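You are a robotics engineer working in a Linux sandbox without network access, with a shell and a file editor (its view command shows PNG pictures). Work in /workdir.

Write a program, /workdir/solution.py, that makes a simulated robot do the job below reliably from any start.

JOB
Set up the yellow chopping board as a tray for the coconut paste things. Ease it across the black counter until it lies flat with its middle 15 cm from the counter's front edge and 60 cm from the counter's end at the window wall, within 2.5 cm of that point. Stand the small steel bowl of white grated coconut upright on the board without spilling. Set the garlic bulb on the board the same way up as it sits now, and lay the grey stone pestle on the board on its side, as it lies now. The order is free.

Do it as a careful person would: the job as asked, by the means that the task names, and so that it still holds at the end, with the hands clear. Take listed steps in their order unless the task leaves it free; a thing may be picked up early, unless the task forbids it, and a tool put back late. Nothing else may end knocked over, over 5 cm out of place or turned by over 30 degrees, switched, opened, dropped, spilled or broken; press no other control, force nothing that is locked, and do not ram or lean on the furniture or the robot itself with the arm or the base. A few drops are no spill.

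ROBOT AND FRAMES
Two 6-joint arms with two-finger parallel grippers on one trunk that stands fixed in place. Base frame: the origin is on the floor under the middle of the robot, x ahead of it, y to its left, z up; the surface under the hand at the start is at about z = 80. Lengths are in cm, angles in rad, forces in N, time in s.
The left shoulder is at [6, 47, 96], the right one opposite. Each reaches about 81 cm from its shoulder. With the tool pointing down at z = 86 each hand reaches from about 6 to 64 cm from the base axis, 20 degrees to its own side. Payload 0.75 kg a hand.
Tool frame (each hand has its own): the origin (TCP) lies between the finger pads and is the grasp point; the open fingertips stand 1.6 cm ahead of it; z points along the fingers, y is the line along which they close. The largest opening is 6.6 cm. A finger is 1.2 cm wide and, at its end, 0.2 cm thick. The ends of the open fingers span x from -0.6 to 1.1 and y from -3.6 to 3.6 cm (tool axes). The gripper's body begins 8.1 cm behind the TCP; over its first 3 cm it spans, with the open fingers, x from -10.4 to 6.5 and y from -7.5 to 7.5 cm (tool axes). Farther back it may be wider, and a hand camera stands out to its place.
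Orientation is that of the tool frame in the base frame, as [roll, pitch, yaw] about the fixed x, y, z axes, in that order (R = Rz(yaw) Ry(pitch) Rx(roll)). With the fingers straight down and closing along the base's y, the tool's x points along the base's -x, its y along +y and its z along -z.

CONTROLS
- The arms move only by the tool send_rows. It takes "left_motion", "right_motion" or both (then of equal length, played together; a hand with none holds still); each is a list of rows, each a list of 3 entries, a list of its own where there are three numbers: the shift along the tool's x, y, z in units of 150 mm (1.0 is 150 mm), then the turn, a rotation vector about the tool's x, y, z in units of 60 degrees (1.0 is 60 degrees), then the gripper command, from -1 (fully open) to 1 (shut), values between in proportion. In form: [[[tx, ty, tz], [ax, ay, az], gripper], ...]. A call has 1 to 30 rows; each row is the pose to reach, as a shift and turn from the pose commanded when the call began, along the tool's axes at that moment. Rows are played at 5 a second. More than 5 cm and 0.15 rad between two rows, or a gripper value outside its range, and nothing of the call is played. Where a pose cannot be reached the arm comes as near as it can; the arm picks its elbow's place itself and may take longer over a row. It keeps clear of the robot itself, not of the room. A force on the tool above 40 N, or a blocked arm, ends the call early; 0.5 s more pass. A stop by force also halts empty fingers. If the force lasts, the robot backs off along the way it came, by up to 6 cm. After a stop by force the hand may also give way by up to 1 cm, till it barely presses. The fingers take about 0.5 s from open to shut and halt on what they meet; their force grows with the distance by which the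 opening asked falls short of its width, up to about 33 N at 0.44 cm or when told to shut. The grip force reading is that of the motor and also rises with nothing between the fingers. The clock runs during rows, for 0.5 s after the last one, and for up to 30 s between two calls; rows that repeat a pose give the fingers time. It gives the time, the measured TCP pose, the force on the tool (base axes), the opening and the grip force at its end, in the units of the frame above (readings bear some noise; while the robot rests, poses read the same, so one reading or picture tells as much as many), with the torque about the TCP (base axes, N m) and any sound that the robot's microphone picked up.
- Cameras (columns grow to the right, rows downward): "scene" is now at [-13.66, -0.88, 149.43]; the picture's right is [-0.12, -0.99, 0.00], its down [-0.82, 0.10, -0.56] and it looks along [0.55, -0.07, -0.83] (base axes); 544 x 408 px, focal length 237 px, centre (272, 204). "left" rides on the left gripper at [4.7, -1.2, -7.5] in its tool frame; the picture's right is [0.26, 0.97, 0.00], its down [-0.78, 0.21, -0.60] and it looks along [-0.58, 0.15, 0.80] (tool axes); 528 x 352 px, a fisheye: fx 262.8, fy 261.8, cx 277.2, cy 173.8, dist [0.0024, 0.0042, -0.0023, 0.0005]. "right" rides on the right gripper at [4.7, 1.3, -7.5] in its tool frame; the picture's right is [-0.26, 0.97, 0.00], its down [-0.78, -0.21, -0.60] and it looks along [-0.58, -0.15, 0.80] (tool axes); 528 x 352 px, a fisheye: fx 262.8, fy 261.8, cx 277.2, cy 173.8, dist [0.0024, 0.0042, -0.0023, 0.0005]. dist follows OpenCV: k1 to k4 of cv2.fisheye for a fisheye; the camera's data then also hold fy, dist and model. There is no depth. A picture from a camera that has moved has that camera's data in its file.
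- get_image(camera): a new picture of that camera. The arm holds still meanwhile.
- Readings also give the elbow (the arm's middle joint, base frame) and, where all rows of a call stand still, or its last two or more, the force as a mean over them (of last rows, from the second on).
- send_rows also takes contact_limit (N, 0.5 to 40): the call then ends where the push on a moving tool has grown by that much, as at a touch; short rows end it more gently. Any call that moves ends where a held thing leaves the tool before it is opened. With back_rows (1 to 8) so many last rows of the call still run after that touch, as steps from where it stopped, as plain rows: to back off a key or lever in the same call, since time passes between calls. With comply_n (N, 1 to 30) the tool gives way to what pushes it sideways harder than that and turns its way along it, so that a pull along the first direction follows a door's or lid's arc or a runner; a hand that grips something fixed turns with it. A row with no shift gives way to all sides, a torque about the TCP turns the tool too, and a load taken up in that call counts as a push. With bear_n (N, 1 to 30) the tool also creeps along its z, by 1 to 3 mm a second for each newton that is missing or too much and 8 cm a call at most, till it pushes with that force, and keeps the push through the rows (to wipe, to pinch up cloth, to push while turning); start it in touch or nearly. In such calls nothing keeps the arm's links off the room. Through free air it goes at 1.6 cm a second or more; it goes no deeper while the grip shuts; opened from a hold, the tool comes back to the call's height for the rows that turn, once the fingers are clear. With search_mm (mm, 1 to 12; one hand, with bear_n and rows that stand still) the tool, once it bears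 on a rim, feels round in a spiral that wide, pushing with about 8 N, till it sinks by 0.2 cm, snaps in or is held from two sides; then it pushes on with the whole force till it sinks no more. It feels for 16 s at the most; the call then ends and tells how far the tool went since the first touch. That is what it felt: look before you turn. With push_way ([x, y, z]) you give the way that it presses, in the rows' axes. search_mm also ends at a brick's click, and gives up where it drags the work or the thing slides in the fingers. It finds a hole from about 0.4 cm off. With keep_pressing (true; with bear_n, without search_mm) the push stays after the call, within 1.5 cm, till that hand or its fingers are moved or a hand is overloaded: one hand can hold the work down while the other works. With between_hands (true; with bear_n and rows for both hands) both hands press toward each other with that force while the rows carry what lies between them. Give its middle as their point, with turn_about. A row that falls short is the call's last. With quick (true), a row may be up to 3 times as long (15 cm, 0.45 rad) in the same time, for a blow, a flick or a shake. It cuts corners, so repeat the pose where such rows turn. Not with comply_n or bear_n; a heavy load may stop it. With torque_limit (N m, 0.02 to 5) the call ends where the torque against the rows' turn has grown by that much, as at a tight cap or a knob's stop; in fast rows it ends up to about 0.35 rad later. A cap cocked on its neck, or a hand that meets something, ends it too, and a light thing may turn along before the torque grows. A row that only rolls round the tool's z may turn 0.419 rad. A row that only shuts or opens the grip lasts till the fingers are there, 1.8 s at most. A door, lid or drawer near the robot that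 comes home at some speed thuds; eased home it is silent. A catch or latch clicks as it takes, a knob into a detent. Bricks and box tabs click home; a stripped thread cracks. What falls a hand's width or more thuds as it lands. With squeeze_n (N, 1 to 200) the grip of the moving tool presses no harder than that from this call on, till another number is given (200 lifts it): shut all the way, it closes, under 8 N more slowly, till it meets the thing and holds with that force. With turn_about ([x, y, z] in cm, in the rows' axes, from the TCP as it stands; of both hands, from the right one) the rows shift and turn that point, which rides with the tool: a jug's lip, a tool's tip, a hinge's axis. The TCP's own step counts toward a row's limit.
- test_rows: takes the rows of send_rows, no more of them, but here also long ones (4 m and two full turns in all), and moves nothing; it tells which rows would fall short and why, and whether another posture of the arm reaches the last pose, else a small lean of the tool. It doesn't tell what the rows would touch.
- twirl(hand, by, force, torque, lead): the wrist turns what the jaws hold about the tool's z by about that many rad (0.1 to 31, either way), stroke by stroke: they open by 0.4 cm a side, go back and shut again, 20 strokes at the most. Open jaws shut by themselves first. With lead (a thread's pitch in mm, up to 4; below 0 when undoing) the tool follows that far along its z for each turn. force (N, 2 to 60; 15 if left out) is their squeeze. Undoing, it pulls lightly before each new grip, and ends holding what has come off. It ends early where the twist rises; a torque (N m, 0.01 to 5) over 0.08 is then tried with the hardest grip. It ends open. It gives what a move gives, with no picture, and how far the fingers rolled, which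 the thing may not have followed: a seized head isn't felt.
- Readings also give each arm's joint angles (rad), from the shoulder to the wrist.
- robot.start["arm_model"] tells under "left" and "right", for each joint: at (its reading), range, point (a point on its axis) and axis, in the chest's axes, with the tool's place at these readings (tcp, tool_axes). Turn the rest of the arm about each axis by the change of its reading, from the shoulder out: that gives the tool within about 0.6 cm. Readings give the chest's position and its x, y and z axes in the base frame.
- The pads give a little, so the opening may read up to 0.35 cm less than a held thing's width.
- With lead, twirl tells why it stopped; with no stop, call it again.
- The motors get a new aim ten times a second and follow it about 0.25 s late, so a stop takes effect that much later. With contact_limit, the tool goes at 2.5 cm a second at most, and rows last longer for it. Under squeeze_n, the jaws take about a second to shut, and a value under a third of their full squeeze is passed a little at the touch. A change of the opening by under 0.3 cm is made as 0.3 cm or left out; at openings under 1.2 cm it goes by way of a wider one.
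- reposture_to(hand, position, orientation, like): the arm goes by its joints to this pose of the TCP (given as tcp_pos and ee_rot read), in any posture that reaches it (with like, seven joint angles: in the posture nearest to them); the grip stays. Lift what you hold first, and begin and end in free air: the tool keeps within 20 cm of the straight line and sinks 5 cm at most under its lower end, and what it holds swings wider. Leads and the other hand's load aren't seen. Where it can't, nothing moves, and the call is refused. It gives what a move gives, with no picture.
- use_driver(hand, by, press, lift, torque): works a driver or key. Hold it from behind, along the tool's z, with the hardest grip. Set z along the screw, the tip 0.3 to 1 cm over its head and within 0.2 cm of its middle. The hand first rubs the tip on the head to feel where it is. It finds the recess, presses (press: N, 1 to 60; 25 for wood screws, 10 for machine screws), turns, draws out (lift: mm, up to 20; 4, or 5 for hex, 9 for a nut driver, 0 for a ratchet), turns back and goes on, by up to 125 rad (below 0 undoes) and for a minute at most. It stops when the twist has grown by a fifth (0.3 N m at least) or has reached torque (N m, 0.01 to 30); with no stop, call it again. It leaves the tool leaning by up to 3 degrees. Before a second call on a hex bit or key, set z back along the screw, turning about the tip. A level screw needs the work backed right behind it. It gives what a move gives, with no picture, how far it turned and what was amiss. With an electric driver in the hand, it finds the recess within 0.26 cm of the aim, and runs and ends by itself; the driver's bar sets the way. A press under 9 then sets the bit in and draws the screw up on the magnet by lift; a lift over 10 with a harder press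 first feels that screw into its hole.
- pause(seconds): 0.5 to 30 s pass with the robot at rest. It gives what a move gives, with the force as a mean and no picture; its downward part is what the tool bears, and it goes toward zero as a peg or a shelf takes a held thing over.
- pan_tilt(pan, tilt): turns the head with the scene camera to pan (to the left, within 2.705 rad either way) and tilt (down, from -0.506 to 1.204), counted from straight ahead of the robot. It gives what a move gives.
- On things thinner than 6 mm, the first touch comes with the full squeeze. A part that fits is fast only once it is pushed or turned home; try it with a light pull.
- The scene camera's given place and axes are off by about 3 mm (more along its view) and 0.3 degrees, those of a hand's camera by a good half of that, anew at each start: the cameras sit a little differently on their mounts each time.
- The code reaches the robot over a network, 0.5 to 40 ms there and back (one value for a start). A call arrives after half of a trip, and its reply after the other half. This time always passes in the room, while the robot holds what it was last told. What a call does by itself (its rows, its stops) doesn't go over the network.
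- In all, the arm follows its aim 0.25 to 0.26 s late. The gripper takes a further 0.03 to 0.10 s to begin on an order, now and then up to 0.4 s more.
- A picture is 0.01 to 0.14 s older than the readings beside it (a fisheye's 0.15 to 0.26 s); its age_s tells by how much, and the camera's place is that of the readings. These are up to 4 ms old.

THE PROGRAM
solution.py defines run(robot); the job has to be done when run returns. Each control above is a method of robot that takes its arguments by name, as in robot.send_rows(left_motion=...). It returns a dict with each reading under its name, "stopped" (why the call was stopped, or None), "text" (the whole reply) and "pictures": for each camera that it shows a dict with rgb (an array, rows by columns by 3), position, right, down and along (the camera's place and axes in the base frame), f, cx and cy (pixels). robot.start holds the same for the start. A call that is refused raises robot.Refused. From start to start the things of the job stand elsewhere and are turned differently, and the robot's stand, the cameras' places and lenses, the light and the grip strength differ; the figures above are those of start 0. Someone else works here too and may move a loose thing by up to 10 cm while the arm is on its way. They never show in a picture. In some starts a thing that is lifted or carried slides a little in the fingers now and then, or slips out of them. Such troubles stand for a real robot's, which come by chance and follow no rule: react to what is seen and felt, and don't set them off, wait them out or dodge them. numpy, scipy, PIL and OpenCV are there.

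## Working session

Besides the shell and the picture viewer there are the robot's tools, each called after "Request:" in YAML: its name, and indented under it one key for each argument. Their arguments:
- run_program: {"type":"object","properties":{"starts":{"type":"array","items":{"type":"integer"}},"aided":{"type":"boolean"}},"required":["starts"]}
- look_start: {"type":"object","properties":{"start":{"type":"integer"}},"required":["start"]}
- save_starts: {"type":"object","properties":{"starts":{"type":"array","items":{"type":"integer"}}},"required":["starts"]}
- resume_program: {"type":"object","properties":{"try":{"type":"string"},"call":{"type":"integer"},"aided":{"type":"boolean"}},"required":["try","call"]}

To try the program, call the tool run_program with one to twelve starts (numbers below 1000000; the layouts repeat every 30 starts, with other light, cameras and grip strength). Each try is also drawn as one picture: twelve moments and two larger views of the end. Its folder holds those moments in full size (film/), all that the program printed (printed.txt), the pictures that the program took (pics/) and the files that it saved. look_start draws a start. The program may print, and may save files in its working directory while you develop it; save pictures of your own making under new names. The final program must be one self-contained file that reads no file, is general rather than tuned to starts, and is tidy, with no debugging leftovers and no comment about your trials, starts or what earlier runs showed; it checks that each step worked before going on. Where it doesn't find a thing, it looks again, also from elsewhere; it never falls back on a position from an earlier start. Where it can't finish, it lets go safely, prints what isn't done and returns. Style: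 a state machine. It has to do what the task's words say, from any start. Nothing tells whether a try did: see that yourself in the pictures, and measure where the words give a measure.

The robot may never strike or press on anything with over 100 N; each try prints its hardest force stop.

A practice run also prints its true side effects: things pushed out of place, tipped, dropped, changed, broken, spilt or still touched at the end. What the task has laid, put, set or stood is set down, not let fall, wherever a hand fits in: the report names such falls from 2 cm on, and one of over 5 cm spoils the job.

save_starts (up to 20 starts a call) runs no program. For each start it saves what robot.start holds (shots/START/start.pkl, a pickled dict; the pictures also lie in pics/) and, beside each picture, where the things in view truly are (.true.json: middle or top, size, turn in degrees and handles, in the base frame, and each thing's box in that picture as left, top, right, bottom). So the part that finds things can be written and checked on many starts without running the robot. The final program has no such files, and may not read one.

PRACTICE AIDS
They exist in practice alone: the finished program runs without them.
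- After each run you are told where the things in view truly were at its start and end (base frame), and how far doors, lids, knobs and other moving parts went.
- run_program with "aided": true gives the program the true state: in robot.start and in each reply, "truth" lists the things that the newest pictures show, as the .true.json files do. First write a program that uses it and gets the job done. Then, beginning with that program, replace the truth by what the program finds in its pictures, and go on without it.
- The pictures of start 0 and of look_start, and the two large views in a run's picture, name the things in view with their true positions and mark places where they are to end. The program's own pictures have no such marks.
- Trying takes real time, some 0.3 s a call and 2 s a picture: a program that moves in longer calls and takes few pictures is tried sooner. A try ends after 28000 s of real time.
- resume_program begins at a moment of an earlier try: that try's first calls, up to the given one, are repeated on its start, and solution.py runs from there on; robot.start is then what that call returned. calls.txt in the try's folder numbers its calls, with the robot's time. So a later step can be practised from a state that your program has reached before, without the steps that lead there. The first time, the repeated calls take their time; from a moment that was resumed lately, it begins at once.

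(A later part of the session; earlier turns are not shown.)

View /tmp/slips033b.png

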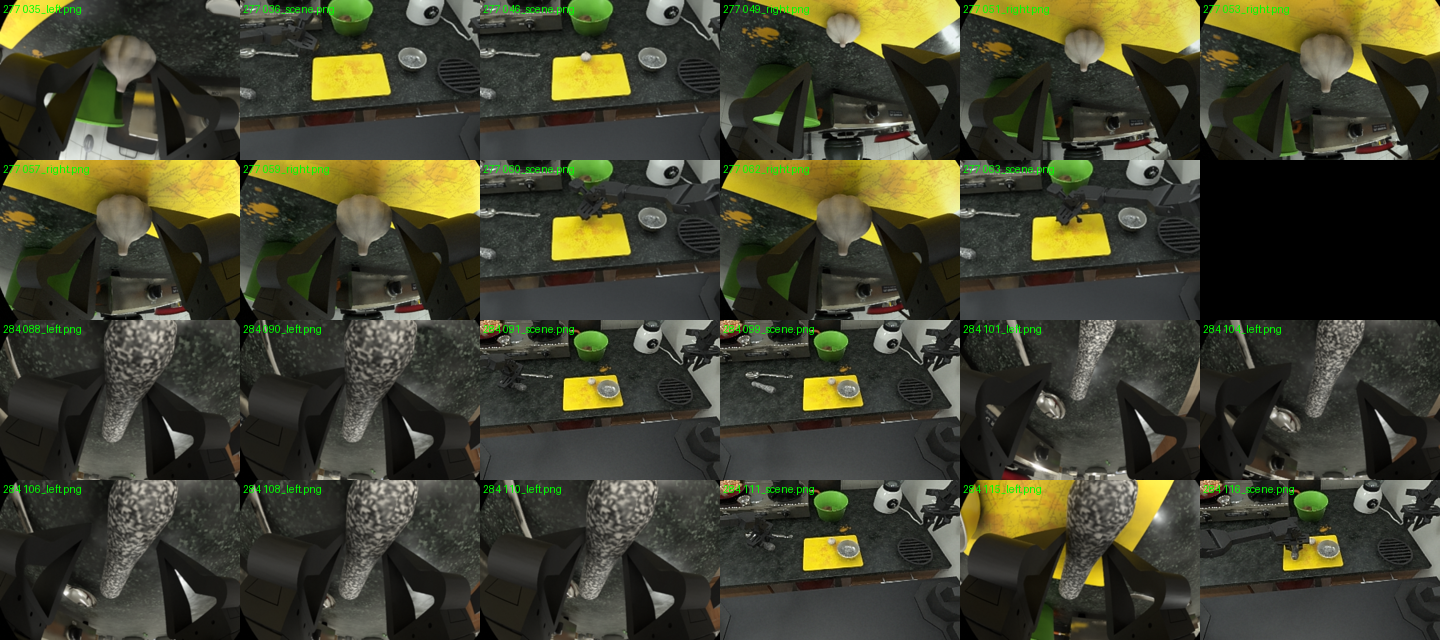

